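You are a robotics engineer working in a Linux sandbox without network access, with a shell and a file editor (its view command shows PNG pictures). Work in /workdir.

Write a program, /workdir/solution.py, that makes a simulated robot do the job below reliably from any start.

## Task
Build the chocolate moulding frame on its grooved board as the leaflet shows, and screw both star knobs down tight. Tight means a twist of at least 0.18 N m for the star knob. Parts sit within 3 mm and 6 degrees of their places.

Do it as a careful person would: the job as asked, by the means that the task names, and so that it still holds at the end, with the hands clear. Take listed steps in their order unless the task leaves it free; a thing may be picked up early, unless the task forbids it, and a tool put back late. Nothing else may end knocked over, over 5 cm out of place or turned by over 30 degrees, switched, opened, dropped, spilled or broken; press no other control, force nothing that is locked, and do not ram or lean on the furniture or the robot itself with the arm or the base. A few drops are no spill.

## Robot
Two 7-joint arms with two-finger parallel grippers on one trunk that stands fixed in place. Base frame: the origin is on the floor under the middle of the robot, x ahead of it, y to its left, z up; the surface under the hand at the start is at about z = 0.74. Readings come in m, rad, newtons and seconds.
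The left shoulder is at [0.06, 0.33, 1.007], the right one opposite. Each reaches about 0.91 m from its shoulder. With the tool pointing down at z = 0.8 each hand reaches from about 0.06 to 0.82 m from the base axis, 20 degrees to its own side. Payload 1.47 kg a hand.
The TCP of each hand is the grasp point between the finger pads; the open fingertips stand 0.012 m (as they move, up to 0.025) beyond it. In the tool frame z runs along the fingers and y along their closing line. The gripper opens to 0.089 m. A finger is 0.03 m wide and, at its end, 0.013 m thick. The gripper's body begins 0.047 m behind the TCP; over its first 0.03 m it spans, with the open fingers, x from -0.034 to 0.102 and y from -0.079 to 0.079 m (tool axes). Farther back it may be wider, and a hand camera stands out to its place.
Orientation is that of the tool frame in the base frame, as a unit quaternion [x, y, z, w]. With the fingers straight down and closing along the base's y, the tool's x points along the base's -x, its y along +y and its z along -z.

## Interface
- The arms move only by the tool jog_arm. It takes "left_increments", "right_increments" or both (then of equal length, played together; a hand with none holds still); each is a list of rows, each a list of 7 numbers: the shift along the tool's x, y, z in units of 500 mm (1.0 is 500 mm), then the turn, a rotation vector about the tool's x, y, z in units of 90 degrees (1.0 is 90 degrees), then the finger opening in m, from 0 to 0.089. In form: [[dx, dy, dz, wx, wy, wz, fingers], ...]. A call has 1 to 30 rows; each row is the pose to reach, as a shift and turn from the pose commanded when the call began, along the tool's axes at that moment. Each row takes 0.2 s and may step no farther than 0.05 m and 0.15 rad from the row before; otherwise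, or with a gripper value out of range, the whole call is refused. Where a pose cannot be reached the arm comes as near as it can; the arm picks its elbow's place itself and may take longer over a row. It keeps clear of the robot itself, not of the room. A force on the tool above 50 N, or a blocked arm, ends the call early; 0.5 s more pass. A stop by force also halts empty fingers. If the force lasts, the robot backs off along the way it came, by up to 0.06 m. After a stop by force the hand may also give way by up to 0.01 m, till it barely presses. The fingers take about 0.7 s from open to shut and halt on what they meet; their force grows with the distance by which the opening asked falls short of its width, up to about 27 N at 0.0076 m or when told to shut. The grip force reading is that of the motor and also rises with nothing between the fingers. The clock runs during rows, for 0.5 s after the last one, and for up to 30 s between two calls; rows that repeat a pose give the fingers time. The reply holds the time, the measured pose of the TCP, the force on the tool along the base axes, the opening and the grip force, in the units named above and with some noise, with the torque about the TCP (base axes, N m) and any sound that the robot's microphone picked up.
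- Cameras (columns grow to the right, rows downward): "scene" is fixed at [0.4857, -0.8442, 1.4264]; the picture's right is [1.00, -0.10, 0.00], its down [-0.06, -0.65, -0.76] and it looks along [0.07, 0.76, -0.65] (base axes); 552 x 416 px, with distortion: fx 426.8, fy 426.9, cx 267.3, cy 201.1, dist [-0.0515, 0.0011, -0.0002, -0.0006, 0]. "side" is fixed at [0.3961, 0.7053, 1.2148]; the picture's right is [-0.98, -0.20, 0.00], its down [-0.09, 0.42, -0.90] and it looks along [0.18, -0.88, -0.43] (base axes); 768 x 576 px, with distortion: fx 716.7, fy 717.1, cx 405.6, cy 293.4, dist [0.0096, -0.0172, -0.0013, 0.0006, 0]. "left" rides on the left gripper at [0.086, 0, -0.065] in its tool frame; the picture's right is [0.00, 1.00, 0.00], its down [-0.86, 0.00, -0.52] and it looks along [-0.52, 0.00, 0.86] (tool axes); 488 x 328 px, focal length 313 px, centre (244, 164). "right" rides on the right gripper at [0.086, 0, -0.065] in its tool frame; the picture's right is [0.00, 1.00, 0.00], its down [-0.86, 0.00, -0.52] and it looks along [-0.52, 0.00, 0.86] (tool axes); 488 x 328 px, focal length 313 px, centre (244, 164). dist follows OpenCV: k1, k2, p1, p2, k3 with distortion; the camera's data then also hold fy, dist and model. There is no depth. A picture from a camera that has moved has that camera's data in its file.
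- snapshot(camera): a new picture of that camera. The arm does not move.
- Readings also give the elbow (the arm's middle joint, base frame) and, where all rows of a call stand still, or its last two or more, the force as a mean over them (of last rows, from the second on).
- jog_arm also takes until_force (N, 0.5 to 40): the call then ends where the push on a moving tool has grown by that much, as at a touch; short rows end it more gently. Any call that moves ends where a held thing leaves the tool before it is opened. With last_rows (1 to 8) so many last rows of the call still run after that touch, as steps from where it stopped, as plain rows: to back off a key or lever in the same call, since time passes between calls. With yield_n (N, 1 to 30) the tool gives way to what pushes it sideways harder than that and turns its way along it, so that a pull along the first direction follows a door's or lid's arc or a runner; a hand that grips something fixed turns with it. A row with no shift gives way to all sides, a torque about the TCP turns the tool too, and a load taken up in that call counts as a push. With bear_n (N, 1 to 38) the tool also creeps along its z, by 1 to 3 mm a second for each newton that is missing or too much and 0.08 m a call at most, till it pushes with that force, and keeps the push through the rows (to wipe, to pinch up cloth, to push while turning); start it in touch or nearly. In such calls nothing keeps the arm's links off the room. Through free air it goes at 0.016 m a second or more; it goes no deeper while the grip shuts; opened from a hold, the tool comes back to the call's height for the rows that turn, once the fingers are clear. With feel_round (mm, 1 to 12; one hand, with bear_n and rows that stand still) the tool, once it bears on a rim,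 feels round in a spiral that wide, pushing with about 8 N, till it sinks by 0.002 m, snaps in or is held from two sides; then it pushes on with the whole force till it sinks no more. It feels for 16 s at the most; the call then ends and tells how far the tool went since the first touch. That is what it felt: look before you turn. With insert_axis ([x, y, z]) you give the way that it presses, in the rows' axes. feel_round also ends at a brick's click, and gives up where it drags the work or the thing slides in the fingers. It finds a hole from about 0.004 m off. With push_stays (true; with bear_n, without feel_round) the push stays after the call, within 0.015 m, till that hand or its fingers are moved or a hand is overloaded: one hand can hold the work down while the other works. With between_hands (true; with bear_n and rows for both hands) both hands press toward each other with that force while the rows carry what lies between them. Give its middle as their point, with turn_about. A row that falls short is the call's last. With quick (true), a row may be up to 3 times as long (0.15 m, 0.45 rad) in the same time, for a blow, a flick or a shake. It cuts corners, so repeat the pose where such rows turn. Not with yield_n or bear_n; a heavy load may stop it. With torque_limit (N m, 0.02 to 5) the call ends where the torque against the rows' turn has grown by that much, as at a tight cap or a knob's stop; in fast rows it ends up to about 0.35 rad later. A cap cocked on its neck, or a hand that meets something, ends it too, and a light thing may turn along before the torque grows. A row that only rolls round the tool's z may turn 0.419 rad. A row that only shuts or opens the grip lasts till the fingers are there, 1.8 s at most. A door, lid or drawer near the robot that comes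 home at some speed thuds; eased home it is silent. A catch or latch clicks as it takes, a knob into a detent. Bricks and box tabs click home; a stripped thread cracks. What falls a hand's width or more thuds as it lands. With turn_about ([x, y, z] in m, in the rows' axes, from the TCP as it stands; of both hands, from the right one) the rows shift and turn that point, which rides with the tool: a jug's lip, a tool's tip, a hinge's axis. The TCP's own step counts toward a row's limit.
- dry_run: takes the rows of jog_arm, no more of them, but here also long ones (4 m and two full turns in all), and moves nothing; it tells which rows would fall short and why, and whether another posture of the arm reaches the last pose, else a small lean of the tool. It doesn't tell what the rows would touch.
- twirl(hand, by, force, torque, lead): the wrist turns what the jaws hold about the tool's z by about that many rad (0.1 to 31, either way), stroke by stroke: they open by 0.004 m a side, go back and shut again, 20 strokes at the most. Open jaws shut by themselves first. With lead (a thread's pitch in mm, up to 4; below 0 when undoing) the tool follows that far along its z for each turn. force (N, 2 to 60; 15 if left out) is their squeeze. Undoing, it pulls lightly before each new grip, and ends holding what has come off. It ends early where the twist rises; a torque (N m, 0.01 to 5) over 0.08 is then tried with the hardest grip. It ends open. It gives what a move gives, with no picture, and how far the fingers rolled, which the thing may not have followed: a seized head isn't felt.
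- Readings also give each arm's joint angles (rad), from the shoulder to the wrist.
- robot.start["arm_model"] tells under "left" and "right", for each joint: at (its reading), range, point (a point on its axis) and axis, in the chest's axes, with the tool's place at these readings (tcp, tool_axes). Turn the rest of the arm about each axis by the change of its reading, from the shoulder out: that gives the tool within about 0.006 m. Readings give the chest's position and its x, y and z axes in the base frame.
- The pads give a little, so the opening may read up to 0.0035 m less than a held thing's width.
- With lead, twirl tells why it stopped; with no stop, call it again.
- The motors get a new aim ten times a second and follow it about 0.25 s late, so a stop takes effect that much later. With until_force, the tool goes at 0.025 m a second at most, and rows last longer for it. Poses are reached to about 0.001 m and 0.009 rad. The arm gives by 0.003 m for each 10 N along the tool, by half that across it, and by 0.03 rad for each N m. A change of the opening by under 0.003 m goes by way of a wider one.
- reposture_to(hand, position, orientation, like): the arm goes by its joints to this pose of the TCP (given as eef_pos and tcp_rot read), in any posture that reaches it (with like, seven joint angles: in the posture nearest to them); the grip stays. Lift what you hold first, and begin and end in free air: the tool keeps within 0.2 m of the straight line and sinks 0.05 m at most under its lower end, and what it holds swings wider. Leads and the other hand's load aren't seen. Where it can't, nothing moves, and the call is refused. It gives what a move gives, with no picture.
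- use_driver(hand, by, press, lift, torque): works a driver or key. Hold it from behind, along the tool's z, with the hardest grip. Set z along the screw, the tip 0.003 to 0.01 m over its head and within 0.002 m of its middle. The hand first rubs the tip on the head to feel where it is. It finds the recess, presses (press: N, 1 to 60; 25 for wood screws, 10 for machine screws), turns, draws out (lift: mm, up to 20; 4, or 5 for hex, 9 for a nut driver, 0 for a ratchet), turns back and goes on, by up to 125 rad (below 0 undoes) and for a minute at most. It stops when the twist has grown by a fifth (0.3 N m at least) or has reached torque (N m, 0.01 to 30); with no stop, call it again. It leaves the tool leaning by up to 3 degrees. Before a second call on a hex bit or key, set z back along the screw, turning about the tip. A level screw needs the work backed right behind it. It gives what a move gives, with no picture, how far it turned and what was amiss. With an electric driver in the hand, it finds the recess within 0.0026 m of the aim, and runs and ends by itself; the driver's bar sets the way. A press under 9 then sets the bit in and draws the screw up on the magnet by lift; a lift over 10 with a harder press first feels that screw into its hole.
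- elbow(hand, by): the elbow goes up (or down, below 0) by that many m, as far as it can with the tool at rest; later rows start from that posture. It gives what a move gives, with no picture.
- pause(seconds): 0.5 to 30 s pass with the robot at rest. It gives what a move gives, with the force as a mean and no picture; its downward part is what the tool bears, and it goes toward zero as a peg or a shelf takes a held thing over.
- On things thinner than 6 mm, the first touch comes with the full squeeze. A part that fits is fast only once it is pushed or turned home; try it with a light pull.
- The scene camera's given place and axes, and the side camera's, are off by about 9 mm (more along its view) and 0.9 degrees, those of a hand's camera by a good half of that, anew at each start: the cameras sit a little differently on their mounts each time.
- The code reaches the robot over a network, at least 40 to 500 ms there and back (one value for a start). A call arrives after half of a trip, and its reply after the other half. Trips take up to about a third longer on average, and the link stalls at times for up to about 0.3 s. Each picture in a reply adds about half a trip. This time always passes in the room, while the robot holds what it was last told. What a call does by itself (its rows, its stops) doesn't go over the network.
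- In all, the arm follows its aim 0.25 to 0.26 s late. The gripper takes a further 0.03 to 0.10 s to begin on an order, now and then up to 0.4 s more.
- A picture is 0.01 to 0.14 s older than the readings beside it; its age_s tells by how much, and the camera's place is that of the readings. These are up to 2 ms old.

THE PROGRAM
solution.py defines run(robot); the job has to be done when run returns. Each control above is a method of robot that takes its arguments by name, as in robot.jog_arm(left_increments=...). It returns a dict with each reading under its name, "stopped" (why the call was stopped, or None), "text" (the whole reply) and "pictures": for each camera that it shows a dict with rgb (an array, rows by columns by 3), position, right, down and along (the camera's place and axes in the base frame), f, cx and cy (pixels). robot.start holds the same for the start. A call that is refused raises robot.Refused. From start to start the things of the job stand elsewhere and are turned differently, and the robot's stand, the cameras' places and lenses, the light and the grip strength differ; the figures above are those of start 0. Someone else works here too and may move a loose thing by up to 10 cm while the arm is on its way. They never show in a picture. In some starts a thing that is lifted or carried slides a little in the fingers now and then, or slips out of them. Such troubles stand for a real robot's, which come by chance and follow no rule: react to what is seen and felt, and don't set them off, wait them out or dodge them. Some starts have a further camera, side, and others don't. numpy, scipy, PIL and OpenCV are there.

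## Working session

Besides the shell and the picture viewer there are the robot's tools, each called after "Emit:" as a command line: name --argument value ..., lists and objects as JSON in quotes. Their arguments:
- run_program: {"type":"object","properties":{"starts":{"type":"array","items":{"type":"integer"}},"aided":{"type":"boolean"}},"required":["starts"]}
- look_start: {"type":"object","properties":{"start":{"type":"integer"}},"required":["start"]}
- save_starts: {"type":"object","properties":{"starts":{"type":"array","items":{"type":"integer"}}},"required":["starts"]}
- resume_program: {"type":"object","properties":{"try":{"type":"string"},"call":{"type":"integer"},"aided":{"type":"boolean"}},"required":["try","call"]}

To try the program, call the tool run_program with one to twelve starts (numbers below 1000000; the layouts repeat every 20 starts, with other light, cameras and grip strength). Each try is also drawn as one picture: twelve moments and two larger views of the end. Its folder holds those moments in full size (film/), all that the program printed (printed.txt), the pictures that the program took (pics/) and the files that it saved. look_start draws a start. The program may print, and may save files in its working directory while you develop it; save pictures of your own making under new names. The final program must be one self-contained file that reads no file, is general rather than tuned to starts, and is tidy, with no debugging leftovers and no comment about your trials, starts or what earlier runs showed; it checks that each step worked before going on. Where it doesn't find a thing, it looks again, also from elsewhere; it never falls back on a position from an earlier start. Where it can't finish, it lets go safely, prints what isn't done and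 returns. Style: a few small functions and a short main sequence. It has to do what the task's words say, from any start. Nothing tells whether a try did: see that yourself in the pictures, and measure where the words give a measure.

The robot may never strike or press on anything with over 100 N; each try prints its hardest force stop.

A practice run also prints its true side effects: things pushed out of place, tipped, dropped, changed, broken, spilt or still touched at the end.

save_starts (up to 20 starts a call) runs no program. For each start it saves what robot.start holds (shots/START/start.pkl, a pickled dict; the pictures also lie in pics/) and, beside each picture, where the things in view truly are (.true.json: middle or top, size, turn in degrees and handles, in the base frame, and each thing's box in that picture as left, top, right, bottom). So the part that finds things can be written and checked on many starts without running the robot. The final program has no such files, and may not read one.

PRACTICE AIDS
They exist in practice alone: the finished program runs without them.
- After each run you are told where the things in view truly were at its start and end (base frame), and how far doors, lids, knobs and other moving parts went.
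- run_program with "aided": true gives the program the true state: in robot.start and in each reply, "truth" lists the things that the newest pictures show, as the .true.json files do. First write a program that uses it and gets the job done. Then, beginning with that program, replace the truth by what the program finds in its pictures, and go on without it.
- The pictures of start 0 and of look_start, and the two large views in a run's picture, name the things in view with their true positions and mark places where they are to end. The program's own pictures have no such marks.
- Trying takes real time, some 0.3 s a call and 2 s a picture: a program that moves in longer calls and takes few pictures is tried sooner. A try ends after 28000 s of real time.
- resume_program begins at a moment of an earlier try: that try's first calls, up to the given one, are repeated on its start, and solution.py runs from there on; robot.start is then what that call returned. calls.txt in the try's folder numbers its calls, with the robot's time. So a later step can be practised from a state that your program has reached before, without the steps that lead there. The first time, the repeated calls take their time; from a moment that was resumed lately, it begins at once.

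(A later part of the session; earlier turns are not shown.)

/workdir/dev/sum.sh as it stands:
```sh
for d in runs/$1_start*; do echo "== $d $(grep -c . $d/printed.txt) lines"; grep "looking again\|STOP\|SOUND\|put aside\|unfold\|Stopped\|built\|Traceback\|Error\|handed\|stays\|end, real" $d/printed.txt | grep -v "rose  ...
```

Emit:
run_program --starts '[1,3,9,10,17,19]' --aided true

```text
start 1: the program ran to its end; ended at 730 s after 422 calls; force stops 0; side effects: none; picture: runs/013_start1/film.png
truly, at the start (base frame, m): grooved board middle [0.543, -0.17, 0.778], turned -89.0 degrees; end slat middle [0.575, 0.225, 0.755], turned 180.0 degrees; cross slat middle [0.553, 0.023, 0.762], turned -2.0 degrees; cross slat middle [0.557, 0.183, 0.762], turned -2.0 degrees; cross slat middle [0.555, 0.103, 0.762], turned -2.0 degrees; end slat middle [0.68, 0.105, 0.755], turned 91.0 degrees; side rail middle [0.682, -0.185, 0.76], turned -90.0 degrees; dividing rail middle [0.724, -0.185, 0.76], turned -90.0 degrees; side rail middle [0.803, -0.217, 0.747], turned 89.0 degrees; clamp bar middle [0.503, -0.518, 0.75], turned -81.0 degrees; clamp bar middle [0.57, -0.424, 0.75], turned -88.0 degrees; star knob middle [0.762, -0.413, 0.752], turned -15.0 degrees; star knob middle [0.435, -0.414, 0.752], turned -71.0 degrees; cross slat holder middle [0.555, 0.103, 0.748], turned -92.0 degrees; grinding disc middle [0.497, -0.625, 0.754], turned -90.0 degrees; splash hood middle [0.647, -0.625, 0.768], turned -90.0 degrees
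truly, at the end (base frame, m): grooved board middle [0.543, -0.17, 0.778], turned -89.0 degrees; end slat middle [0.542, -0.062, 0.779], turned -179.0 degrees; cross slat middle [0.545, -0.224, 0.779], turned 1.0 degrees; cross slat middle [0.543, -0.116, 0.779], turned 1.0 degrees; cross slat middle [0.544, -0.17, 0.779], turned 1.0 degrees; end slat middle [0.545, -0.278, 0.779], turned -179.0 degrees; side rail middle [0.476, -0.171, 0.781], turned -89.0 degrees; dividing rail middle [0.544, -0.169, 0.781], turned -89.0 degrees; side rail middle [0.848, -0.296, 0.747], turned 91.0 degrees; clamp bar middle [0.503, -0.518, 0.75], turned -81.0 degrees; clamp bar middle [0.57, -0.424, 0.75], turned -88.0 degrees; star knob middle [0.762, -0.413, 0.752], turned -15.0 degrees; star knob middle [0.435, -0.414, 0.752], turned -71.0 degrees; grinding disc middle [0.497, -0.625, 0.754], turned -90.0 degrees; splash hood middle [0.647, -0.625, 0.768], turned -90.0 degrees; bridge bar middle [0.527, -0.72, 0.749], turned -90.0 degrees
 -0.8  0.9] err[-0.1 -0.7  0.1] yaw-0.0 tilt0.4/0.0 | seat err[-0.8  0.1 -0.8] yaw-0.0 tilt0.3/0.0
[694s c406 p126] survey board 0.93 err[ 0.2 -0.9 -0.8] yaw-0.0 tilt0.3/0.0 [array([ 4.3, -4. , -1.6,  9.3,  5.5,  2.6]), array([ 2.2,  1.4,  0.2,  2.8,  3.8, -0.7])]
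      side rail 0.85 [ 834 -296  746] LYING; clamp bar 0.96 [ 571 -424  750]; clamp bar 0.93 [ 505 -518  749]; star knob 0.96 [ 437 -414  752]; star knob 0.95 [ 763 -412  752]
[708s c412 p128] inspect side rail 0.85 err[ 0.4 -1.2 -0.2] yaw-0.1 tilt89.7/90.0
[708s c412 p128]   grip right hold [-25.8   0.   34.9] pitch 1.57 lean 0.30 open 43
[715s c415 p129]   hover 0.88 err[ 0.8 -0.9 -1.1] yaw-0.1 tilt89.7/90.0
[720s c418 p129] STOP stopped in row 4 (right hand): the held thing left the tool; the commanded pose is now the measured one
the fingers didn't get hold of the side rail; looking again
Stopped: the tries are used up. Not done: side rail, clamp bar, clamp bar, star knob, star knob
[730s c422 p129] end, real 805 cpu 63

start 3: the program ran to its end; ended at 1966 s after 812 calls; force stops 0; side effects: none; picture: runs/013_start3/film.png
truly, at the start (base frame, m): grooved board middle [0.497, -0.054, 0.778], turned -91.0 degrees; end slat middle [0.501, 0.275, 0.762], turned 5.0 degrees; cross slat middle [0.513, 0.156, 0.762], turned 5.0 degrees; cross slat middle [0.498, 0.315, 0.762], turned 5.0 degrees; cross slat middle [0.711, 0.25, 0.755], turned -78.0 degrees; end slat middle [0.509, 0.196, 0.762], turned 5.0 degrees; side rail middle [0.648, -0.028, 0.76], turned -85.0 degrees; dividing rail middle [0.714, -0.211, 0.755], turned 90.0 degrees; side rail middle [0.732, -0.02, 0.76], turned -85.0 degrees; clamp bar middle [0.469, -0.242, 0.75], turned -90.0 degrees; clamp bar middle [0.511, -0.296, 0.75], turned -91.0 degrees; star knob middle [0.458, -0.351, 0.752], turned 50.0 degrees; star knob middle [0.632, -0.368, 0.752], turned -21.0 degrees; cross slat holder middle [0.505, 0.236, 0.748], turned -85.0 degrees; grinding disc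 middle [0.447, -0.475, 0.754], turned -90.0 degrees
truly, at the end (base frame, m): grooved board middle [0.497, -0.054, 0.778], turned -91.0 degrees; end slat middle [0.499, 0.054, 0.779], turned -1.0 degrees; cross slat middle [0.497, -0.108, 0.779], turned -1.0 degrees; cross slat middle [0.498, -0.054, 0.779], turned -1.0 degrees; cross slat middle [0.498, 0.0, 0.779], turned -1.0 degrees; end slat middle [0.496, -0.162, 0.779], turned -1.0 degrees; side rail middle [0.43, -0.053, 0.781], turned -91.0 degrees; dividing rail middle [0.497, -0.054, 0.781], turned 89.0 degrees; side rail middle [0.566, -0.055, 0.781], turned -91.0 degrees; clamp bar middle [0.5, 0.078, 0.796], turned -90.0 degrees; clamp bar middle [0.496, -0.185, 0.796], turned -90.0 degrees; star knob middle [0.452, 0.022, 0.782], turned -103.0 degrees; star knob middle [0.499, 0.077, 0.818], turned -102.0 degrees; splash hood middle [0.597, -0.475, 0.768], turned -90.0 degrees; grinding disc middle [0.447, -0.475, 0.754], turned -90.0 degrees; bridge bar middle [0.477, -0.57, 0.749], turned -90.0 degrees
 star knob is not where it was seen; looking again
[1918s c793 p237]   unfold right [-0.05, 0.02, -0.2, 1.86, 0.0, 1.26, -0.99]
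[1927s c796 p237]   unfold left [-0.02, 0.03, -0.24, 1.86, 0.0, 1.26, -1.0]
[1934s c800 p239]   board 0.69 err[ 1.1 -1.7 -1. ] yaw0.4 tilt0.1/0.0
[1934s c800 p239]   sits True 0.79 [-0.7  0.1 -0.2] err[-0.2 -1.3 -1.1] yaw59.7 tilt2.1/0.0 | seat err[ 1.6 -1.1 -0.8] yaw11.4 tilt0.1/0.0
[1934s c800 p239] survey board 0.69 err[ 1.1 -1.7 -1. ] yaw0.4 tilt0.1/0.0 [array([2.1, 1. , 6. , 2.5, 6.4, 4.2]), array([  0.6,  -1.1, -11.5,  -3.6,  -3.2, -11.9])]
      star knob 0.55 [ 682 -617  783] LYING
[1954s c807 p241] inspect star knob 0.59 err[672.4 103.7 -17.8] yaw23.6 tilt6.5/54.0
[1954s c807 p241]   grip right hold [-0. -0. 25.] pitch 0.00 lean 0.00 open 44
[1960s c810 p242]   hover 0.27 err[672.5 102.9 -17.8] yaw23.7 tilt6.5/54.0
the star knob has been moved; looking again
Stopped: the tries are used up. Not done: star knob
[1966s c812 p242] end, real 2100 cpu 119

start 9: the program ran to its end; ended at 1202 s after 450 calls; force stops 0; side effects: none; picture: runs/013_start9/film.png
truly, at the start (base frame, m): grooved board middle [0.521, -0.027, 0.778], turned -87.0 degrees; end slat middle [0.518, 0.315, 0.762], turned 2.0 degrees; cross slat middle [0.691, 0.237, 0.755], turned -91.0 degrees; cross slat middle [0.517, 0.355, 0.762], turned 2.0 degrees; cross slat middle [0.519, 0.275, 0.762], turned 2.0 degrees; end slat middle [0.52, 0.235, 0.762], turned 2.0 degrees; side rail middle [0.669, -0.072, 0.76], turned -90.0 degrees; dividing rail middle [0.711, -0.073, 0.76], turned -90.0 degrees; side rail middle [0.806, -0.003, 0.753], turned 84.0 degrees; clamp bar middle [0.507, -0.248, 0.75], turned -87.0 degrees; clamp bar middle [0.544, -0.302, 0.75], turned -87.0 degrees; star knob middle [0.626, -0.409, 0.752], turned 76.0 degrees; star knob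 middle [0.72, -0.387, 0.752], turned 78.0 degrees; cross slat holder middle [0.519, 0.275, 0.748], turned -88.0 degrees; grinding disc middle [0.497, -0.475, 0.754], turned -90.0 degrees
truly, at the end (base frame, m): grooved board middle [0.522, -0.027, 0.778], turned -86.0 degrees; end slat middle [0.514, 0.081, 0.779], turned 4.0 degrees; cross slat middle [0.522, -0.027, 0.779], turned -176.0 degrees; cross slat middle [0.518, 0.027, 0.779], turned 4.0 degrees; cross slat middle [0.525, -0.08, 0.779], turned 4.0 degrees; end slat middle [0.529, -0.134, 0.779], turned 4.0 degrees; side rail middle [0.454, -0.032, 0.781], turned -86.0 degrees; dividing rail middle [0.522, -0.027, 0.781], turned -86.0 degrees; side rail middle [0.589, -0.022, 0.781], turned 94.0 degrees; clamp bar middle [0.512, 0.104, 0.796], turned -86.0 degrees; clamp bar middle [0.531, -0.158, 0.796], turned -87.0 degrees; star knob middle [0.513, 0.104, 0.818], turned 28.0 degrees; star knob middle [0.53, -0.157, 0.818], turned 25.0 degrees; grinding disc middle [0.497, -0.475, 0.754], turned -90.0 degrees; splash hood middle [0.646, -0.473, 0.768], turned -90.0 degrees; bridge bar middle [0.527, -0.57, 0.749], turned -90.0 degrees
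.96 err[ 0.1 -0.  -0.2] yaw60.3 tilt2.0/0.0
[1010s c428 p100]   shut gap 31.3 off [-1.4  0.9  0.4]
[1016s c432 p101]   in hand 0.91 0.91 moved [0. 0. 0.] pitch 0.0 err[-0.2 -0.6 -0.6] yaw59.7 tilt0.3/3.0
[1020s c434 p102]   in hand 0.91 0.91 moved [0. 0. 0.] pitch 0.0 err[-0.2 -0.2 -0.8] yaw59.7 tilt0.3/2.0
[1028s c439 p102]   inserted True part at [0.2 0.3 6.9] [6.9]
[1028s c439 p102]   twirl 25 None ['fingers rolled: 19.722'] z 845.9
[1091s c440 p102]   twirl 25 None ['fingers rolled: 15.708'] z 843.6
[1153s c441 p102]   twirl 25 the twist at the wrist rose to the torque asked for ['fingers rolled: 3.211'] z 843.5
[1187s c442 p102] STOP the twist at the wrist rose to the torque asked for
[1197s c448 p104]   board 0.69 err[ 0.6  1.2 -0.6] yaw-0.2 tilt0.1/0.0
[1197s c448 p104]   sits True 0.81 [ 0.7 -0.2 -0.7] err[ 0.   0.4 -1.2] yaw60.6 tilt0.5/0.0 | seat err[-0.6  0.6 -0.5] yaw68.8 tilt0.1/0.0
The frame is built and both star knobs are tight.
[1202s c450 p104] end, real 1383 cpu 35

start 10: the program ran to its end; ended at 1797 s after 663 calls; force stops 0; side effects: none; picture: runs/013_start10/film.png
truly, at the start (base frame, m): grooved board middle [0.518, 0.009, 0.778], turned -93.0 degrees; end slat middle [0.552, 0.428, 0.755], turned -5.0 degrees; cross slat middle [0.526, 0.218, 0.762], turned -1.0 degrees; cross slat middle [0.742, 0.267, 0.755], turned 126.0 degrees; cross slat middle [0.527, 0.298, 0.762], turned -1.0 degrees; end slat middle [0.527, 0.258, 0.762], turned -1.0 degrees; side rail middle [0.703, 0.022, 0.76], turned -90.0 degrees; dividing rail middle [0.745, 0.022, 0.76], turned -90.0 degrees; side rail middle [0.787, 0.022, 0.76], turned -90.0 degrees; clamp bar middle [0.567, -0.279, 0.75], turned -58.0 degrees; clamp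 bar middle [0.783, -0.283, 0.75], turned 170.0 degrees; star knob middle [0.673, -0.171, 0.752], turned 61.0 degrees; star knob middle [0.712, -0.32, 0.752], turned 49.0 degrees; cross slat holder middle [0.527, 0.298, 0.748], turned -91.0 degrees; grinding disc middle [0.497, -0.425, 0.754], turned -90.0 degrees; splash hood middle [0.647, -0.425, 0.768], turned -90.0 degrees
truly, at the end (base frame, m): grooved board middle [0.516, 0.008, 0.778], turned -93.0 degrees; end slat middle [0.522, 0.116, 0.779], turned -3.0 degrees; cross slat middle [0.513, -0.046, 0.779], turned -3.0 degrees; cross slat middle [0.519, 0.062, 0.779], turned 177.0 degrees; cross slat middle [0.516, 0.008, 0.779], turned -3.0 degrees; end slat middle [0.51, -0.1, 0.779], turned -3.0 degrees; side rail middle [0.448, 0.011, 0.781], turned 87.0 degrees; dividing rail middle [0.516, 0.007, 0.781], turned -93.0 degrees; side rail middle [0.584, 0.005, 0.781], turned -93.0 degrees; clamp bar middle [0.523, 0.139, 0.796], turned -94.0 degrees; clamp bar middle [0.51, -0.123, 0.796], turned -93.0 degrees; star knob middle [0.523, 0.138, 0.818], turned 17.0 degrees; star knob middle [0.509, -0.123, 0.818], turned -37.0 degrees; grinding disc middle [0.497, -0.425, 0.754], turned -90.0 degrees; splash hood middle [0.647, -0.425, 0.768], turned -90.0 degrees; bridge bar middle [0.527, -0.52, 0.749], turned -90.0 degrees
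f [ 0.5  0.7 -0.1]
[1614s c647 p177]   in hand 0.88 0.88 moved [0. 0. 0.] pitch 0.0 err[ 0.6  0.5 -0.5] yaw-60.3 tilt0.4/1.0
[1618s c649 p178]   in hand 0.89 0.89 moved [0. 0. 0.] pitch 0.0 err[-0.1  0.3 -1.4] yaw-59.8 tilt0.3/1.0
[1624s c652 p178]   inserted True part at [0.1 0.9 6.6] [6.6]
[1624s c652 p178]   twirl 25 None ['fingers rolled: 20.246'] z 846.5
[1690s c653 p178]   twirl 25 None ['fingers rolled: 15.708'] z 844.2
[1752s c654 p178]   twirl 25 the twist at the wrist rose to the torque asked for ['fingers rolled: 2.234'] z 844.0
[1777s c655 p178] STOP the twist at the wrist rose to the torque asked for
[1790s c661 p180]   board 0.7 err[ 0.2  0.4 -0.6] yaw-0.1 tilt0.0/0.0
[1790s c661 p180]   sits True 0.84 [ 0.4 -0.1 -0.8] err[ 0.2  0.4 -1.3] yaw-59.0 tilt1.0/0.0 | seat err[-0.1  0.5 -0.5] yaw-56.1 tilt0.0/0.0
The frame is built and both star knobs are tight.
[1796s c663 p180]   unfold right [0.09, 0.03, -0.35, 1.86, 0.01, 1.26, -1.0]
[1796s c663 p180] end, real 1984 cpu 88

start 17: the program ran to its end; ended at 1399 s after 663 calls; force stops 0; side effects: none; picture: runs/013_start17/film.png
truly, at the start (base frame, m): grooved board middle [0.564, -0.168, 0.778], turned -90.0 degrees; end slat middle [0.657, 0.166, 0.762], turned -5.0 degrees; cross slat middle [0.646, 0.046, 0.762], turned -5.0 degrees; cross slat middle [0.66, 0.206, 0.762], turned -5.0 degrees; cross slat middle [0.653, 0.126, 0.762], turned -5.0 degrees; end slat middle [0.65, 0.086, 0.762], turned -5.0 degrees; side rail middle [0.748, -0.158, 0.76], turned -89.0 degrees; dividing rail middle [0.79, -0.157, 0.76], turned -89.0 degrees; side rail middle [0.832, -0.156, 0.76], turned -89.0 degrees; clamp bar middle [0.612, -0.433, 0.75], turned 98.0 degrees; clamp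 bar middle [0.799, -0.516, 0.75], turned 95.0 degrees; star knob middle [0.708, -0.345, 0.752], turned 60.0 degrees; star knob middle [0.553, -0.541, 0.752], turned -167.0 degrees; cross slat holder middle [0.653, 0.126, 0.748], turned -95.0 degrees; grinding disc middle [0.547, -0.625, 0.754], turned -90.0 degrees
truly, at the end (base frame, m): grooved board middle [0.563, -0.168, 0.778], turned -90.0 degrees; end slat middle [0.562, -0.061, 0.779], turned 0.0 degrees; cross slat middle [0.562, -0.223, 0.779], turned 0.0 degrees; cross slat middle [0.562, -0.115, 0.779], turned 0.0 degrees; cross slat middle [0.562, -0.169, 0.779], turned 0.0 degrees; end slat middle [0.563, -0.277, 0.779], turned 0.0 degrees; side rail middle [0.495, -0.169, 0.781], turned -90.0 degrees; dividing rail middle [0.562, -0.169, 0.781], turned -90.0 degrees; side rail middle [0.63, -0.168, 0.781], turned -90.0 degrees; clamp bar middle [0.562, -0.037, 0.796], turned 90.0 degrees; clamp bar middle [0.564, -0.299, 0.796], turned 90.0 degrees; star knob middle [0.563, -0.037, 0.818], turned -36.0 degrees; star knob middle [0.592, -0.251, 0.78], turned 154.0 degrees; grinding disc middle [0.547, -0.625, 0.754], turned -90.0 degrees; splash hood middle [0.697, -0.625, 0.768], turned -90.0 degrees; bridge bar middle [0.577, -0.72, 0.749], turned -90.0 degrees
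grip right hold [ 0.  -0.  26.8] pitch 0.00 lean 0.30 open 48
[1315s c616 p145]   hover 0.59 err[  0.5   0.5 -11.2] yaw-0.5 tilt0.5/180.0
the right hand met something on its way; looking again
[1368s c650 p159]   board 0.7 err[-0.1  0.5  0.4] yaw-0.0 tilt0.1/0.0
[1368s c650 p159]   sits True 0.82 [-0.7  0.5 -1. ] err[-0.4  0.8 -0.6] yaw-60.5 tilt1.0/0.0 | seat err[0.4 0.4 0.4] yaw-54.0 tilt0.1/0.0
[1368s c650 p159] survey board 0.7 err[-0.1  0.5  0.4] yaw-0.0 tilt0.1/0.0 [array([-2.6, -1.7, -9.7, -2. , 14. , -0.3]), array([-2.4, -3.8,  0.7,  3.3, -2.6,  6. ])]
      star knob 0.67 [ 590 -248  773] LYING
[1381s c656 p161] inspect star knob 0.71 err[ -0.7  -1.2 -11.2] yaw59.9 tilt4.8/180.0
[1381s c656 p161]   grip right hold [-0. -0. 25.] pitch 0.00 lean 0.30 open 48
[1392s c660 p162]   hover 0.53 err[ -0.4  -1.3 -11.2] yaw59.9 tilt4.8/180.0
the right hand met something on its way; looking again
Stopped: the tries are used up. Not done: star knob
[1399s c663 p162] end, real 1581 cpu 60

start 19: the program ran to its end; ended at 1590 s after 734 calls; force stops 0; side effects: none; picture: runs/013_start19/film.png
truly, at the start (base frame, m): grooved board middle [0.539, -0.192, 0.778], turned -89.0 degrees; end slat middle [0.523, 0.139, 0.762], turned -5.0 degrees; cross slat middle [0.513, 0.02, 0.762], turned -5.0 degrees; cross slat middle [0.741, 0.074, 0.755], turned -72.0 degrees; cross slat middle [0.52, 0.1, 0.762], turned -5.0 degrees; end slat middle [0.516, 0.06, 0.762], turned -5.0 degrees; side rail middle [0.682, -0.185, 0.76], turned -90.0 degrees; dividing rail middle [0.8, -0.017, 0.753], turned -90.0 degrees; side rail middle [0.766, -0.185, 0.76], turned -90.0 degrees; clamp bar middle [0.573, -0.41, 0.75], turned -92.0 degrees; clamp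 bar middle [0.586, -0.466, 0.75], turned -93.0 degrees; star knob middle [0.546, -0.528, 0.752], turned -16.0 degrees; star knob middle [0.752, -0.436, 0.752], turned -95.0 degrees; cross slat holder middle [0.52, 0.1, 0.748], turned -95.0 degrees; grinding disc middle [0.497, -0.625, 0.754], turned -90.0 degrees
truly, at the end (base frame, m): grooved board middle [0.539, -0.192, 0.778], turned -89.0 degrees; end slat middle [0.537, -0.084, 0.779], turned 1.0 degrees; cross slat middle [0.541, -0.246, 0.779], turned 1.0 degrees; cross slat middle [0.538, -0.138, 0.779], turned 1.0 degrees; cross slat middle [0.54, -0.192, 0.779], turned 1.0 degrees; end slat middle [0.541, -0.3, 0.779], turned 1.0 degrees; side rail middle [0.472, -0.193, 0.781], turned -89.0 degrees; dividing rail middle [0.539, -0.192, 0.781], turned -89.0 degrees; side rail middle [0.607, -0.19, 0.781], turned -89.0 degrees; clamp bar middle [0.538, -0.062, 0.796], turned -89.0 degrees; clamp bar middle [0.542, -0.322, 0.796], turned -89.0 degrees; star knob middle [0.574, -0.269, 0.78], turned -127.0 degrees; star knob middle [0.537, -0.061, 0.818], turned 82.0 degrees; grinding disc middle [0.497, -0.625, 0.754], turned -90.0 degrees; splash hood middle [0.647, -0.625, 0.768], turned -90.0 degrees; bridge bar middle [0.527, -0.72, 0.749], turned -90.0 degrees
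3, 0.42, 1.86, -0.01, 1.26, -0.99]
[1544s c715 p186]   unfold right [-0.05, 0.03, -0.2, 1.86, 0.0, 1.26, -1.0]
[1556s c720 p187]   unfold right [-0.78, 0.03, 0.53, 1.86, -0.01, 1.25, -0.98]
[1560s c722 p188]   board 0.69 err[ 0.1 -1.5 -0.1] yaw0.4 tilt0.1/0.0
[1560s c722 p188]   sits True 0.82 [-0.3  0.3 -0.6] err[ 0.4  0.1 -1. ] yaw0.7 tilt1.7/0.0 | seat err[ 0.7 -0.2 -0.4] yaw9.4 tilt0.1/0.0
[1560s c722 p188] survey board 0.69 err[ 0.1 -1.5 -0.1] yaw0.4 tilt0.1/0.0 [array([ -1.4,   2.7,   8. ,  -5.7,   6. , -16.2]), array([-2. , -3.2,  4.1,  2.1,  6.8,  3. ])]
      star knob 0.73 [ 573 -270  776] LYING
[1574s c728 p190] inspect star knob 0.77 err[ -0.5  -0.4 -11. ] yaw0.2 tilt3.1/180.0
[1574s c728 p190]   grip right hold [-0. -0. 25.] pitch 0.00 lean 0.09 open 45
[1583s c731 p191]   hover 0.49 err[  1.6   0.5 -11.3] yaw0.2 tilt3.1/180.0
the right hand met something on its way; looking again
Stopped: the tries are used up. Not done: star knob
[1590s c734 p191] end, real 1782 cpu 73
```

```bash
cd /workdir && ls && wc -l src/*.py && bash dev/sum.sh 013 | head -150
```

```text
dev
pics
runs
shots
solution.py
src
start0
  201 src/a_motion.py
  171 src/b_shapes.py
  287 src/c_vision.py
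  174 src/d_bench.py
  125 src/e_grips.py
  242 src/f_main.py
 1200 total
== runs/013_start1 107 lines
[204s c106 p32]   unfold right [-0.52, 0.02, 0.28, 1.86, -0.01, 1.26, -0.98]
[433s c237 p62]   unfold right [-0.35, 0.02, 0.1, 1.86, -0.0, 1.25, -0.99]
the side rail has been moved; looking again
[516s c289 p78]   unfold left [0.17, 0.03, -0.43, 1.86, 0.01, 1.26, -1.0]
the fingers didn't get hold of the side rail; looking again
the fingers didn't get hold of the side rail; looking again
[671s c386 p116]   unfold left [0.14, 0.03, -0.4, 1.86, 0.02, 1.26, -1.01]
[720s c418 p129] STOP stopped in row 4 (right hand): the held thing left the tool; the commanded pose is now the measured one
the fingers didn't get hold of the side rail; looking again
Stopped: the tries are used up. Not done: side rail, clamp bar, clamp bar, star knob, star knob
[730s c422 p129] end, real 805 cpu 63
== runs/013_start10 189 lines
[365s c166 p47]   unfold left [0.04, 0.02, -0.3, 1.86, 0.01, 1.25, -1.0]
the side rail slipped out of the fingers; looking again
[490s c227 p64]   unfold left [0.08, 0.03, -0.34, 1.86, 0.01, 1.26, -1.0]
[522s c242 p70]   unfold right [0.13, 0.03, -0.39, 1.86, 0.02, 1.26, -1.0]
[591s c267 p80]   unfold left [0.18, 0.02, -0.43, 1.86, 0.01, 1.25, -1.0]
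the side rail slipped out of the fingers; looking again
[678s c309 p95]   unfold right [0.28, 0.02, -0.53, 1.87, 0.01, 1.25, -1.0]
[722s c327 p101]   unfold left [0.16, 0.02, -0.41, 1.87, 0.01, 1.25, -1.0]
the fingers didn't get hold of the side rail; looking again
[840s c380 p120]   unfold right [0.29, 0.02, -0.55, 1.86, 0.01, 1.25, -1.0]
[892s c403 p129]   unfold left [0.2, 0.02, -0.46, 1.86, 0.01, 1.26, -1.0]
[976s c432 p134]   handed over to right [0.859, 0.349, -0.302, 1.497, 0.103, 1.307, 0.552]
[1079s c477 p143]   unfold left [-0.53, 0.02, 0.28, 1.86, -0.01, 1.26, -0.99]
[1092s c482 p144]   unfold left [-0.52, 0.03, 0.27, 1.86, -0.01, 1.26, -0.99]
[1174s c518 p150]   unfold left [-0.38, 0.02, 0.13, 1.86, -0.01, 1.26, -0.98]
[1188s c523 p151]   unfold left [-0.63, 0.02, 0.38, 1.86, -0.01, 1.25, -0.98]
[1557s c621 p171]   unfold left [-0.47, 0.02, 0.22, 1.87, -0.0, 1.25, -0.99]
[1570s c626 p172]   unfold left [-0.47, 0.02, 0.23, 1.86, -0.01, 1.25, -0.99]
The frame is built and both star knobs are tight.
[1796s c663 p180]   unfold right [0.09, 0.03, -0.35, 1.86, 0.01, 1.26, -1.0]
[1796s c663 p180] end, real 1984 cpu 88
== runs/013_start17 167 lines
[272s c139 p39]   unfold left [0.03, 0.02, -0.28, 1.86, 0.0, 1.25, -0.99]
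[634s c340 p81]   unfold right [-0.73, 0.02, 0.49, 1.86, -0.01, 1.25, -0.99]
[982s c446 p102] STOP the grip shut on nothing
the star knob didn't come tight; looking again
[1081s c503 p119]   put aside [ 576.9 -378.4  753.4]
[1092s c507 p119]   unfold right [-0.51, 0.02, 0.26, 1.86, -0.01, 1.25, -0.99]
[1146s c533 p123]   put aside [ 731.5 -314.4  753.5]
[1216s c564 p128] STOP the grip shut on nothing
the star knob didn't come tight; looking again
[1243s c581 p134]   unfold left [-0.04, 0.03, -0.22, 1.86, 0.01, 1.26, -1.0]
[1268s c597 p140]   unfold right [-0.14, 0.02, -0.11, 1.86, 0.0, 1.26, -1.0]
[1280s c602 p141]   unfold right [-0.78, 0.02, 0.54, 1.86, -0.01, 1.25, -0.98]
[1296s c607 p142]   unfold right [-0.45, 0.02, 0.2, 1.86, -0.01, 1.25, -0.99]
the right hand met something on its way; looking again
the right hand met something on its way; looking again
Stopped: the tries are used up. Not done: star knob
[1399s c663 p162] end, real 1581 cpu 60
== runs/013_start19 177 lines
[125s c54 p22]   unfold left [0.14, 0.03, -0.39, 1.86, 0.01, 1.26, -1.0]
[499s c250 p62]   unfold right [0.3, 0.02, -0.56, 1.87, 0.02, 1.25, -1.0]
[632s c313 p76]   unfold right [-0.49, 0.03, 0.25, 1.86, -0.01, 1.26, -0.98]
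[814s c413 p93] STOP stopped in row 8 (right hand): the held thing left the tool; the commanded pose is now the measured one
the star knob slipped out of the fingers; looking again
[870s c443 p105]   unfold right [0.25, 0.02, -0.51, 1.86, 0.02, 1.26, -1.0]
the fingers didn't get hold of the star knob; looking again
[992s c511 p127]   unfold right [0.03, 0.03, -0.28, 1.85, 0.01, 1.26, -1.0]
[1231s c549 p135]   unfold right [-0.09, 0.02, -0.16, 1.86, 0.0, 1.26, -1.0]
[1296s c574 p140] STOP the grip shut on nothing
the star knob didn't come tight; looking again
[1327s c591 p146]   unfold left [0.13, 0.03, -0.38, 1.86, 0.01, 1.26, -1.0]
the fingers didn't get hold of the star knob; looking again
[1441s c657 p169]   unfold right [0.2, 0.03, -0.45, 1.86, 0.01, 1.26, -1.0]
the fingers didn't get hold of the star knob; looking again
[1510s c696 p180]   unfold left [0.05, 0.03, -0.31, 1.86, 0.0, 1.26, -0.99]
[1523s c703 p182]   unfold right [-0.67, 0.03, 0.42, 1.86, -0.01, 1.26, -0.99]
[1544s c715 p186]   unfold right [-0.05, 0.03, -0.2, 1.86, 0.0, 1.26, -1.0]
[1556s c720 p187]   unfold right [-0.78, 0.03, 0.53, 1.86, -0.01, 1.25, -0.98]
the right hand met something on its way; looking again
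Stopped: the tries are used up. Not done: star knob
[1590s c734 p191] end, real 1782 cpu 73
== runs/013_start3 203 lines
the side rail won't go into its place; looking again
[543s c249 p60]   put aside [362.  -53.6 758.1]
[562s c257 p62]   unfold left [0.1, 0.02, -0.35, 1.86, 0.01, 1.25, -1.0]
[581s c267 p66]   unfold left [-0.08, 0.02, -0.18, 1.86, 0.0, 1.26, -1.0]
the side rail has been moved; looking again
[716s c327 p91]   unfold left [0.01, 0.03, -0.27, 1.86, 0.01, 1.26, -1.0]
[749s c342 p97]   unfold right [-0.06, 0.02, -0.18, 1.86, 0.0, 1.26, -1.0]
[1002s c449 p126]   unfold right [-0.33, 0.02, 0.08, 1.86, 0.0, 1.26, -0.99]
[1016s c454 p127]   unfold right [-0.62, 0.03, 0.37, 1.86, -0.0, 1.26, -0.99]
the fingers didn't get hold of the clamp bar; looking again
[1085s c487 p137]   unfold left [-0.01, 0.03, -0.24, 1.86, 0.0, 1.26, -1.0]
[1346s c604 p168] STOP the grip shut on nothing
the star knob didn't come tight; looking again
[1358s c608 p168]   unfold right [-0.55, 0.02, 0.3, 1.86, -0.0, 1.26, -0.99]
the star knob is not where it was seen; looking again
the star knob is not where it was seen; looking again
[1820s c749 p221]   unfold right [0.28, 0.03, -0.54, 1.86, 0.02, 1.26, -1.01]
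[1829s c752 p221]   unfold left [0.12, 0.02, -0.37, 1.86, 0.01, 1.26, -1.0]
the star knob is not where it was seen; looking again
[1918s c793 p237]   unfold right [-0.05, 0.02, -0.2, 1.86, 0.0, 1.26, -0.99]
[1927s c796 p237]   unfold left [-0.02, 0.03, -0.24, 1.86, 0.0, 1.26, -1.0]
the star knob has been moved; looking again
Stopped: the tries are used up. Not done: star knob
[1966s c812 p242] end, real 2100 cpu 119
== runs/013_start9 122 lines
[964s c404 p95]   unfold left [0.13, 0.02, -0.39, 1.86, 0.02, 1.26, -1.0]
The frame is built and both star knobs are tight.
[1202s c450 p104] end, real 1383 cpu 35
```

```bash
cd /workdir && cat src/a_motion.py src/b_shapes.py
```

```text
"""Builds the chocolate moulding frame: slats, rails, clamp bars and star knobs, in the leaflet's order."""
import copy
from collections import namedtuple
from itertools import product

import cv2
import numpy as np
from scipy.spatial.transform import Rotation

UP = np.array([0.0, 0.0, 1.0])
TABLE = 0.74
TRAVEL_HEIGHT = 0.88
OPEN = 0.089


class Mishap(Exception):
    """A step went wrong; after a new look the job can go on."""


class Stuck(Exception):
    """The job cannot be finished."""


# ---------------------------------------------------------------- poses

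def pose(position=(0, 0, 0), turn=(0, 0, 0)):
    """A 4 x 4 pose from a position and a rotation vector."""
    result = np.eye(4)
    result[:3, :3] = cv2.Rodrigues(np.array(turn, float))[0]
    result[:3, 3] = position
    return result


def inv(frame):
    return np.linalg.inv(frame)


def apply(frame, points):
    return np.asarray(points) @ frame[:3, :3].T + frame[:3, 3]


def turn_of(frame):
    return Rotation.from_matrix(frame[:3, :3]).as_rotvec()


def unit(vectors):
    return vectors / np.maximum(np.linalg.norm(vectors, axis=-1, keepdims=True), 1e-9)


def distance(a, b):
    return np.linalg.norm(a[:3, 3] - b[:3, 3])


def raised(frame, height):
    return pose(UP * height) @ frame


def aloft(tcp):
    return raised(tcp, max(TRAVEL_HEIGHT - tcp[2, 3], 0))


FINGERS_DOWN = pose(turn=(0, np.pi, 0))
CAMERA = pose((0.086, 0, -0.065), (0, -0.543, 0)) @ pose(turn=(0, 0, np.pi / 2))


def tool_pose(position, yaw, swing=(0, 0, 0)):
    """Fingers down, turned by yaw about the vertical and then tipped by swing."""
    return pose(position, swing) @ pose(turn=UP * yaw) @ FINGERS_DOWN


def viewpoint(target, span, yaw, pitch):
    """The tool pose whose camera sees target from span away, pitch off the vertical."""
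    tcp = pose(turn=UP * yaw) @ pose(turn=(0, 0.543 - pitch, 0)) @ FINGERS_DOWN
    camera = tcp @ CAMERA
    tcp[:3, 3] = np.asarray(target) - span * camera[:3, 2] - camera[:3, 3]
    return tcp


# ---------------------------------------------------------------- arms

class Arm:
    """One arm with its gripper and camera. held is the thing in its fingers, in the tool frame."""

    def __init__(self, robot, side):
        self.robot, self.side = robot, side
        self.sign = 1 if side == "left" else -1
        self.shoulder = np.array([0.06, 0.33 * self.sign, 1.007])
        self.home = tool_pose((0.53, 0.45 * self.sign, 1.02), 2.4 * self.sign)
        self.mount, self.tints = np.eye(4), []
        self.opening, self.held = OPEN, None
        self.read(robot.start)

    def read(self, reply):
        self.tcp = pose(reply[self.side + "_eef_pos"],
                        Rotation.from_quat(reply[self.side + "_tcp_rot"]).as_rotvec())
        self.gap, self.joints = reply[self.side + "_finger_gap"], reply[self.side + "_joint angles"]
        return reply

    def heading(self, tcp):
        offset = tcp[:3, 3] - self.shoulder
        return np.arctan2(offset[1], offset[0])

    def angles(self, tcp):
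        """Yaw, counted within the wrist's range, and swing of a tool pose."""
        swing = unit(np.cross(-UP, tcp[:3, 2])) * np.arccos(np.clip(-tcp[2, 2], -1, 1))
        twist = turn_of(pose(turn=-swing) @ tcp @ FINGERS_DOWN)[2] - self.heading(tcp)
        return self.heading(tcp) + twist % (2 * np.pi * self.sign), swing

    def stretch(self, tcp):
        """The least distance from shoulder to wrist that a tool pose needs."""
        offset = tcp[:3, 3] - 0.247 * tcp[:3, 2] - self.shoulder
        along = offset @ tcp[:3, 2]
        return np.hypot(along, np.linalg.norm(offset - along * tcp[:3, 2]) - 0.076)

    def reaches(self, tcp):
        wrist = apply(tcp, (0, 0, -0.247))
        return (max(self.stretch(tcp), self.stretch(aloft(tcp))) < 0.642 and wrist[0] > 0.19
                and 0.45 < abs(self.angles(tcp)[0] - self.heading(tcp)) < 5.8)

    def unfold(self):
        """Go home by the joints, to the posture with the elbow up and room in the wrist."""
        like = [-self.sign * self.heading(self.home), 0.3, 0.0, 1.9, 0.0, 1.2, -1.1]
        try:
            self.read(self.robot.reposture_to(
                hand=self.side, position=self.home[:3, 3].tolist(), like=[float(angle) for angle in like],
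                orientation=Rotation.from_matrix(self.home[:3, :3]).as_quat().tolist()))
        except self.robot.Refused:
            self.go(self.home)

    def play(self, poses, **options):
        """One call through the given tool poses; False if it was stopped."""
        steps = [inv(self.tcp) @ tcp for tcp in poses]
        rows = [[*map(float, step[:3, 3] / 0.5), *map(float, turn_of(step) / (np.pi / 2)), float(self.opening)]
                for step in steps]
        reply = self.read(self.robot.jog_arm(**{self.side + "_increments": rows}, **options))
        if self.held and self.gap < 0.004:
            name, self.held = self.held.kind.name, None
            raise Mishap(f"the {name} slipped out of the fingers")
        return not reply["stopped"]

    def move(self, goal, step=0.04, **options):
        """Go straight toward a tool pose; False if something stopped the hand."""
        yaw, swing = self.angles(goal)
        for _ in range(4):
            start, (yaw0, swing0) = self.tcp[:3, 3], self.angles(self.tcp)
            turn = abs(yaw - yaw0) + np.linalg.norm(swing - swing0)
            count = int(max(distance(self.tcp, goal) / step, turn / 0.135)) + 1
            path = [tool_pose(start + t * (goal[:3, 3] - start), yaw0 + t * (yaw - yaw0), swing0 + t * (swing - swing0))
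                    for t in np.linspace(0, 1, count + 1)[1:23]]
            if not self.play(path + path[-1:], **options):
                return False
            if count <= 22:
                break
        return True

    def off(self, goal):
        """How far the tool is from a pose: shift in the base frame, and angle."""
        return goal[:3, 3] - self.tcp[:3, 3], np.linalg.norm(turn_of(inv(self.tcp) @ goal))

    def go(self, goal):
        """Go straight to a tool pose; near the table, feel for what may be in the way."""
        shift, angle = self.off(goal)
        guard = {"until_force": 8} if goal[2, 3] < TRAVEL_HEIGHT - 0.01 else {}
        if (np.linalg.norm(shift) > 0.005 or angle > 0.02) and not self.move(goal, **guard):
            raise Mishap(f"the {self.side} hand met something on its way")

    def travel(self, goal):
        """Go to a tool pose, if it is far by way of a height that clears all that lies on the table."""
        shift, angle = self.off(goal)
        if np.linalg.norm(shift[:2]) > 0.02 or angle > 0.1:
            self.go(aloft(self.tcp))
            self.go(aloft(goal))
            wound_up = abs(self.joints[2]) > 1.3 or distance(self.tcp, aloft(goal)) > 0.012
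            if wound_up:
                self.go(self.home)
                self.unfold()
                self.go(aloft(goal))
        self.go(goal)

    def settle(self, goal):
        """Travel to a tool pose and trim the hand, or the middle of what it holds, onto it."""
        self.travel(goal)
        middle = pose(self.held.frame[:3, 3]) if self.held else np.eye(4)
        for _ in range(4):
            error = inv(self.tcp @ middle) @ goal @ middle
            if np.linalg.norm(error[:3, 3] * (1, 1, 0.3)) < 0.0007 and np.linalg.norm(turn_of(error)) < 0.008:
                break
            trim = middle @ pose(0.6 * error[:3, 3], 0.6 * turn_of(error)) @ inv(middle)
            if np.linalg.norm(trim[:3, 3]) > 0.01 or np.linalg.norm(turn_of(trim)) > 0.05:
                raise Mishap(f"the {self.side} arm fell short")
            self.play([self.tcp @ trim] * 2)

    def grip(self, opening):
        self.opening = opening
        self.play([self.tcp] * 4)

    def release(self):
        """Open just wide enough to be free of what is held, and rise."""
        self.held = None
        self.grip(min(self.gap + 0.009, OPEN))
        self.move(raised(self.tcp, 0.045), step=0.008)


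# ---------------------------------------------------------------- shapes of the parts

BOARD_TOP = TABLE + 0.028
PITCH, RAIL_OFFSET, STUD = 0.054, 0.068, 0.1315


def span(size, middle=0.0):
    return middle - size / 2, middle + size / 2


def block(x, y, z):
    """Corners of a box from its three ranges."""
    return np.array([(a, b, c) for a in x for b in y for c in z], float)


def rectangle(x, y, z):
    return np.array([(x[0], y[0], z), (x[1], y[0], z), (x[1], y[1], z), (x[0], y[1], z)])


def ring(radius, z, count=24):
    angle = np.arange(count) * 2 * np.pi / count
    return np.c_[radius * np.cos(angle), radius * np.sin(angle), np.full(count, z)]


def line(a, b, spacing=0.003):
    """Points between two corners, each with the line's direction."""
    count = max(int(np.linalg.norm(b - a) / spacing), 1)
    return np.array([(a + (b - a) * (k + 0.5) / count, unit(b - a)) for k in range(count)])


def loop(corners, spacing=0.003):
    return np.vstack([line(a, b, spacing) for a, b in zip(corners, np.roll(corners, -1, axis=0))])


def jutting_edges(boxes, spacings):
    """Points on the convex edges of a union of boxes, spaced by the edge's axis."""
    rows = np.vstack([line(box[i], box[i + bit], spacing) for box in boxes
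                      for bit, spacing in zip((4, 2, 1), spacings) for i in range(8) if not i & bit])
    around = rows[:, :1] + 1e-4 * block((-1, 1), (-1, 1), (-1, 1))
    inside = np.any([((around > b[0]) & (around < b[7])).all(2) for b in boxes], axis=0)
    return rows[inside.sum(1) <= 2]


class Kind:
    """A sort of part: x runs along it, y across it, z points up once it is in its place.

    Convex pieces make up its body and edges may form its outline. Marks are lines on its top
    with a darker side to their left. The fingers take it depth deep, at one of the offsets from
    its middle (best first), where it is less high by its lips. Each of its turns leaves it the same.
    """

    def __init__(self, name, colour, size, pieces, edges, marks=(), depth=0.0, offsets=(0.0,), lips=0.0, turns=2):
        self.name, self.colour, self.size, self.pieces = name, colour, np.array(size), pieces
        self.edges, self.marks = edges, np.reshape(marks, (-1, 2, 3))
        self.depth, self.offsets, self.lips = depth, offsets, lips
        self.turns = [pose(turn=UP * 2 * np.pi * k / turns) for k in range(turns)]
        self.slack = np.array([0.02, 0.02, 0.01, 0.1, 0.008 / size[0], 0.02 / size[0]])


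def face_rim(x, y, z):
    """Marks round a top face, close together across the part."""
    corners = rectangle(x, y, z)[::-1]
    return np.vstack([line(corners[k], corners[k - 3], 0.001 if k % 2 else 0.004) for k in range(4)])


def notched(name, colour, size, notches, cut, **more):
    """A bar with notches (middle, width) cut into its top, or from below if cut is negative."""
    length, thickness, height = size
    stops = [-length / 2, *[x for middle, width in notches for x in span(width, middle)], length / 2]
    rim = np.sign(cut) * height / 2
    levels = sorted((-rim, rim - cut)), sorted((rim - cut, rim))
    boxes = [block(x, span(thickness), z) for k, x in enumerate(zip(stops, stops[1:]))
             for z in levels[:2 - k % 2]]
    return Kind(name, colour, size, boxes, jutting_edges(boxes, (0.004, 0.0015, 0.002)), **more)


def slat(name, colour, thickness):
    notches = [(-RAIL_OFFSET, 0.016), (0, 0.010), (RAIL_OFFSET, 0.016)]
    stops = [-0.088, *[x for middle, width in notches for x in span(width + 0.0002, middle)], 0.088]
    marks = np.vstack([face_rim(x, span(thickness), 0.015) for x in np.reshape(stops, (-1, 2))])
    return notched(name, colour, (0.176, thickness, 0.030), notches, 0.0137, marks=marks,
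                   depth=0.018, offsets=(0.03, -0.03, 0.055, -0.055))


def rail(name, colour, length, thickness):
    notches = [(k * PITCH, 0.016 if abs(k) == 2 else 0.010) for k in range(-2, 3)]
    marks = face_rim(span(length), span(thickness), 0.013)
    return notched(name, colour, (length, thickness, 0.026), notches, -0.0137, marks=marks,
                   depth=0.014, offsets=(0.08, 0.027, -0.027, -0.08))


def grooved_board():
    """The board's frame lies in its top face."""
    x, y = span(0.316), span(0.2)
    rims = [rectangle(span(0.018 if abs(k) == 2 else 0.012, k * PITCH), span(0.1796), 0)
            for k in range(-2, 3)]
    body = [block(x, y, (-0.0235, 0))]
    return Kind("board", "board", (0.316, 0.2, 0.0), body, jutting_edges(body, [0.004] * 3),
                np.vstack([loop(r, 0.006) for r in rims + [rectangle(x, y, 0)[::-1]]]))


def star_knob():
    """Two of the knob's six lobes lie on its y axis, where the fingers take it."""
    radius = 0.0162 - 0.0017 * np.cos(np.arange(48) * np.pi / 4)
    low, high, hub = ring(radius, 0.0, 48), ring(radius, 0.011, 48), ring(0.009, -0.012)
    lobes = [np.vstack([np.roll(rim, -8 * k, axis=0)[:9] for rim in (low, high)]
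                       + [[(0, 0, 0), (0, 0, 0.012)]]) for k in range(6)]
    return Kind("star knob", "black", (0.036, 0.031, 0.024), lobes + [np.vstack([hub, ring(0.009, 0)])],
                np.vstack([loop(low), loop(high), loop(hub)]), depth=0.012, turns=6)


BOARD = grooved_board()
CROSS_SLAT, END_SLAT = slat("cross slat", "pale", 0.008), slat("end slat", "dark", 0.014)
DIVIDING_RAIL = rail("dividing rail", "pale", 0.246, 0.008)
SIDE_RAIL = rail("side rail", "dark", 0.292, 0.014)
CLAMP_BAR = notched("clamp bar", "metal", (0.172, 0.024, 0.020), [(0, 0.154)], -0.008, lips=0.008,
                    marks=loop(ring(0.005, 0.010), 0.001), depth=0.010, offsets=(0.0, 0.03, -0.03, 0.055, -0.055))
KNOB = star_knob()
STUDS = [np.vstack([ring(0.004, z, 8) for z in np.arange(0, 0.05, 0.004)]) + (x, 0, 0) for x in span(2 * STUD)]

# A seat: its step in the leaflet, its x, y, z and yaw on the board, and how far its part sinks into it.
Seat = namedtuple("Seat", "step kind place drop")
SEATS = [*[Seat(2, END_SLAT if abs(k) == 2 else CROSS_SLAT, (k * PITCH, 0, 0.011, np.pi / 2), 0.004)
           for k in range(-2, 3)],
         *[Seat(3, SIDE_RAIL if k else DIVIDING_RAIL, (0, k * RAIL_OFFSET, 0.013, 0), 0.026) for k in (1, 0, -1)],
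         *[Seat(4, CLAMP_BAR, (k * STUD, 0, 0.028, np.pi / 2), 0.022) for k in (1, -1)],
         *[Seat(5, KNOB, (k * STUD, 0, 0.050, 0), 0.010) for k in (1, -1)]]


class Thing:
    def __init__(self, kind, frame):
        self.kind, self.frame, self.score = kind, frame, 0.0

    def solids(self):
        return [apply(self.frame, piece) for piece in self.kind.pieces]

    def lowest(self):
        return np.vstack(self.solids())[:, 2].min()

    def highest(self):
        return np.vstack(self.solids())[:, 2].max()

    def moved(self, frame):
        return Thing(self.kind, frame @ self.frame)

    def upright(self):
        return self.frame[2, 2] > 0.8

    def coloured(self):
        """What shows the thing's own colour: upright metal faces only mirror their surroundings."""
        if self.kind.colour != "metal":
            return self.solids()
        axis = np.argmax(abs(self.frame[2, :3]))
        heights = [piece[:, axis] * self.frame[2, axis] for piece in self.kind.pieces]
        return [solid[h > h.mean()] for solid, h in zip(self.solids(), heights)]


def fingertip(gap):
    """How far the fingertips stand beyond the TCP."""
    return float(np.interp(gap, (0.03, 0.05, 0.07, OPEN), (0.025, 0.0232, 0.019, 0.0125)))


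def fingers(gap):
    """The two fingers in the tool frame."""
    tip, inner = fingertip(gap), gap / 2
    finger = np.vstack([block(span(0.030), (inner, inner + 0.008), (tip,)),
                        block(span(0.032), (inner, inner + 0.014), (tip - 0.012,)),
                        block(span(0.034), (inner, inner + 0.028), (-0.045,))])
    return [finger, finger * (1, -1, 1)]
```

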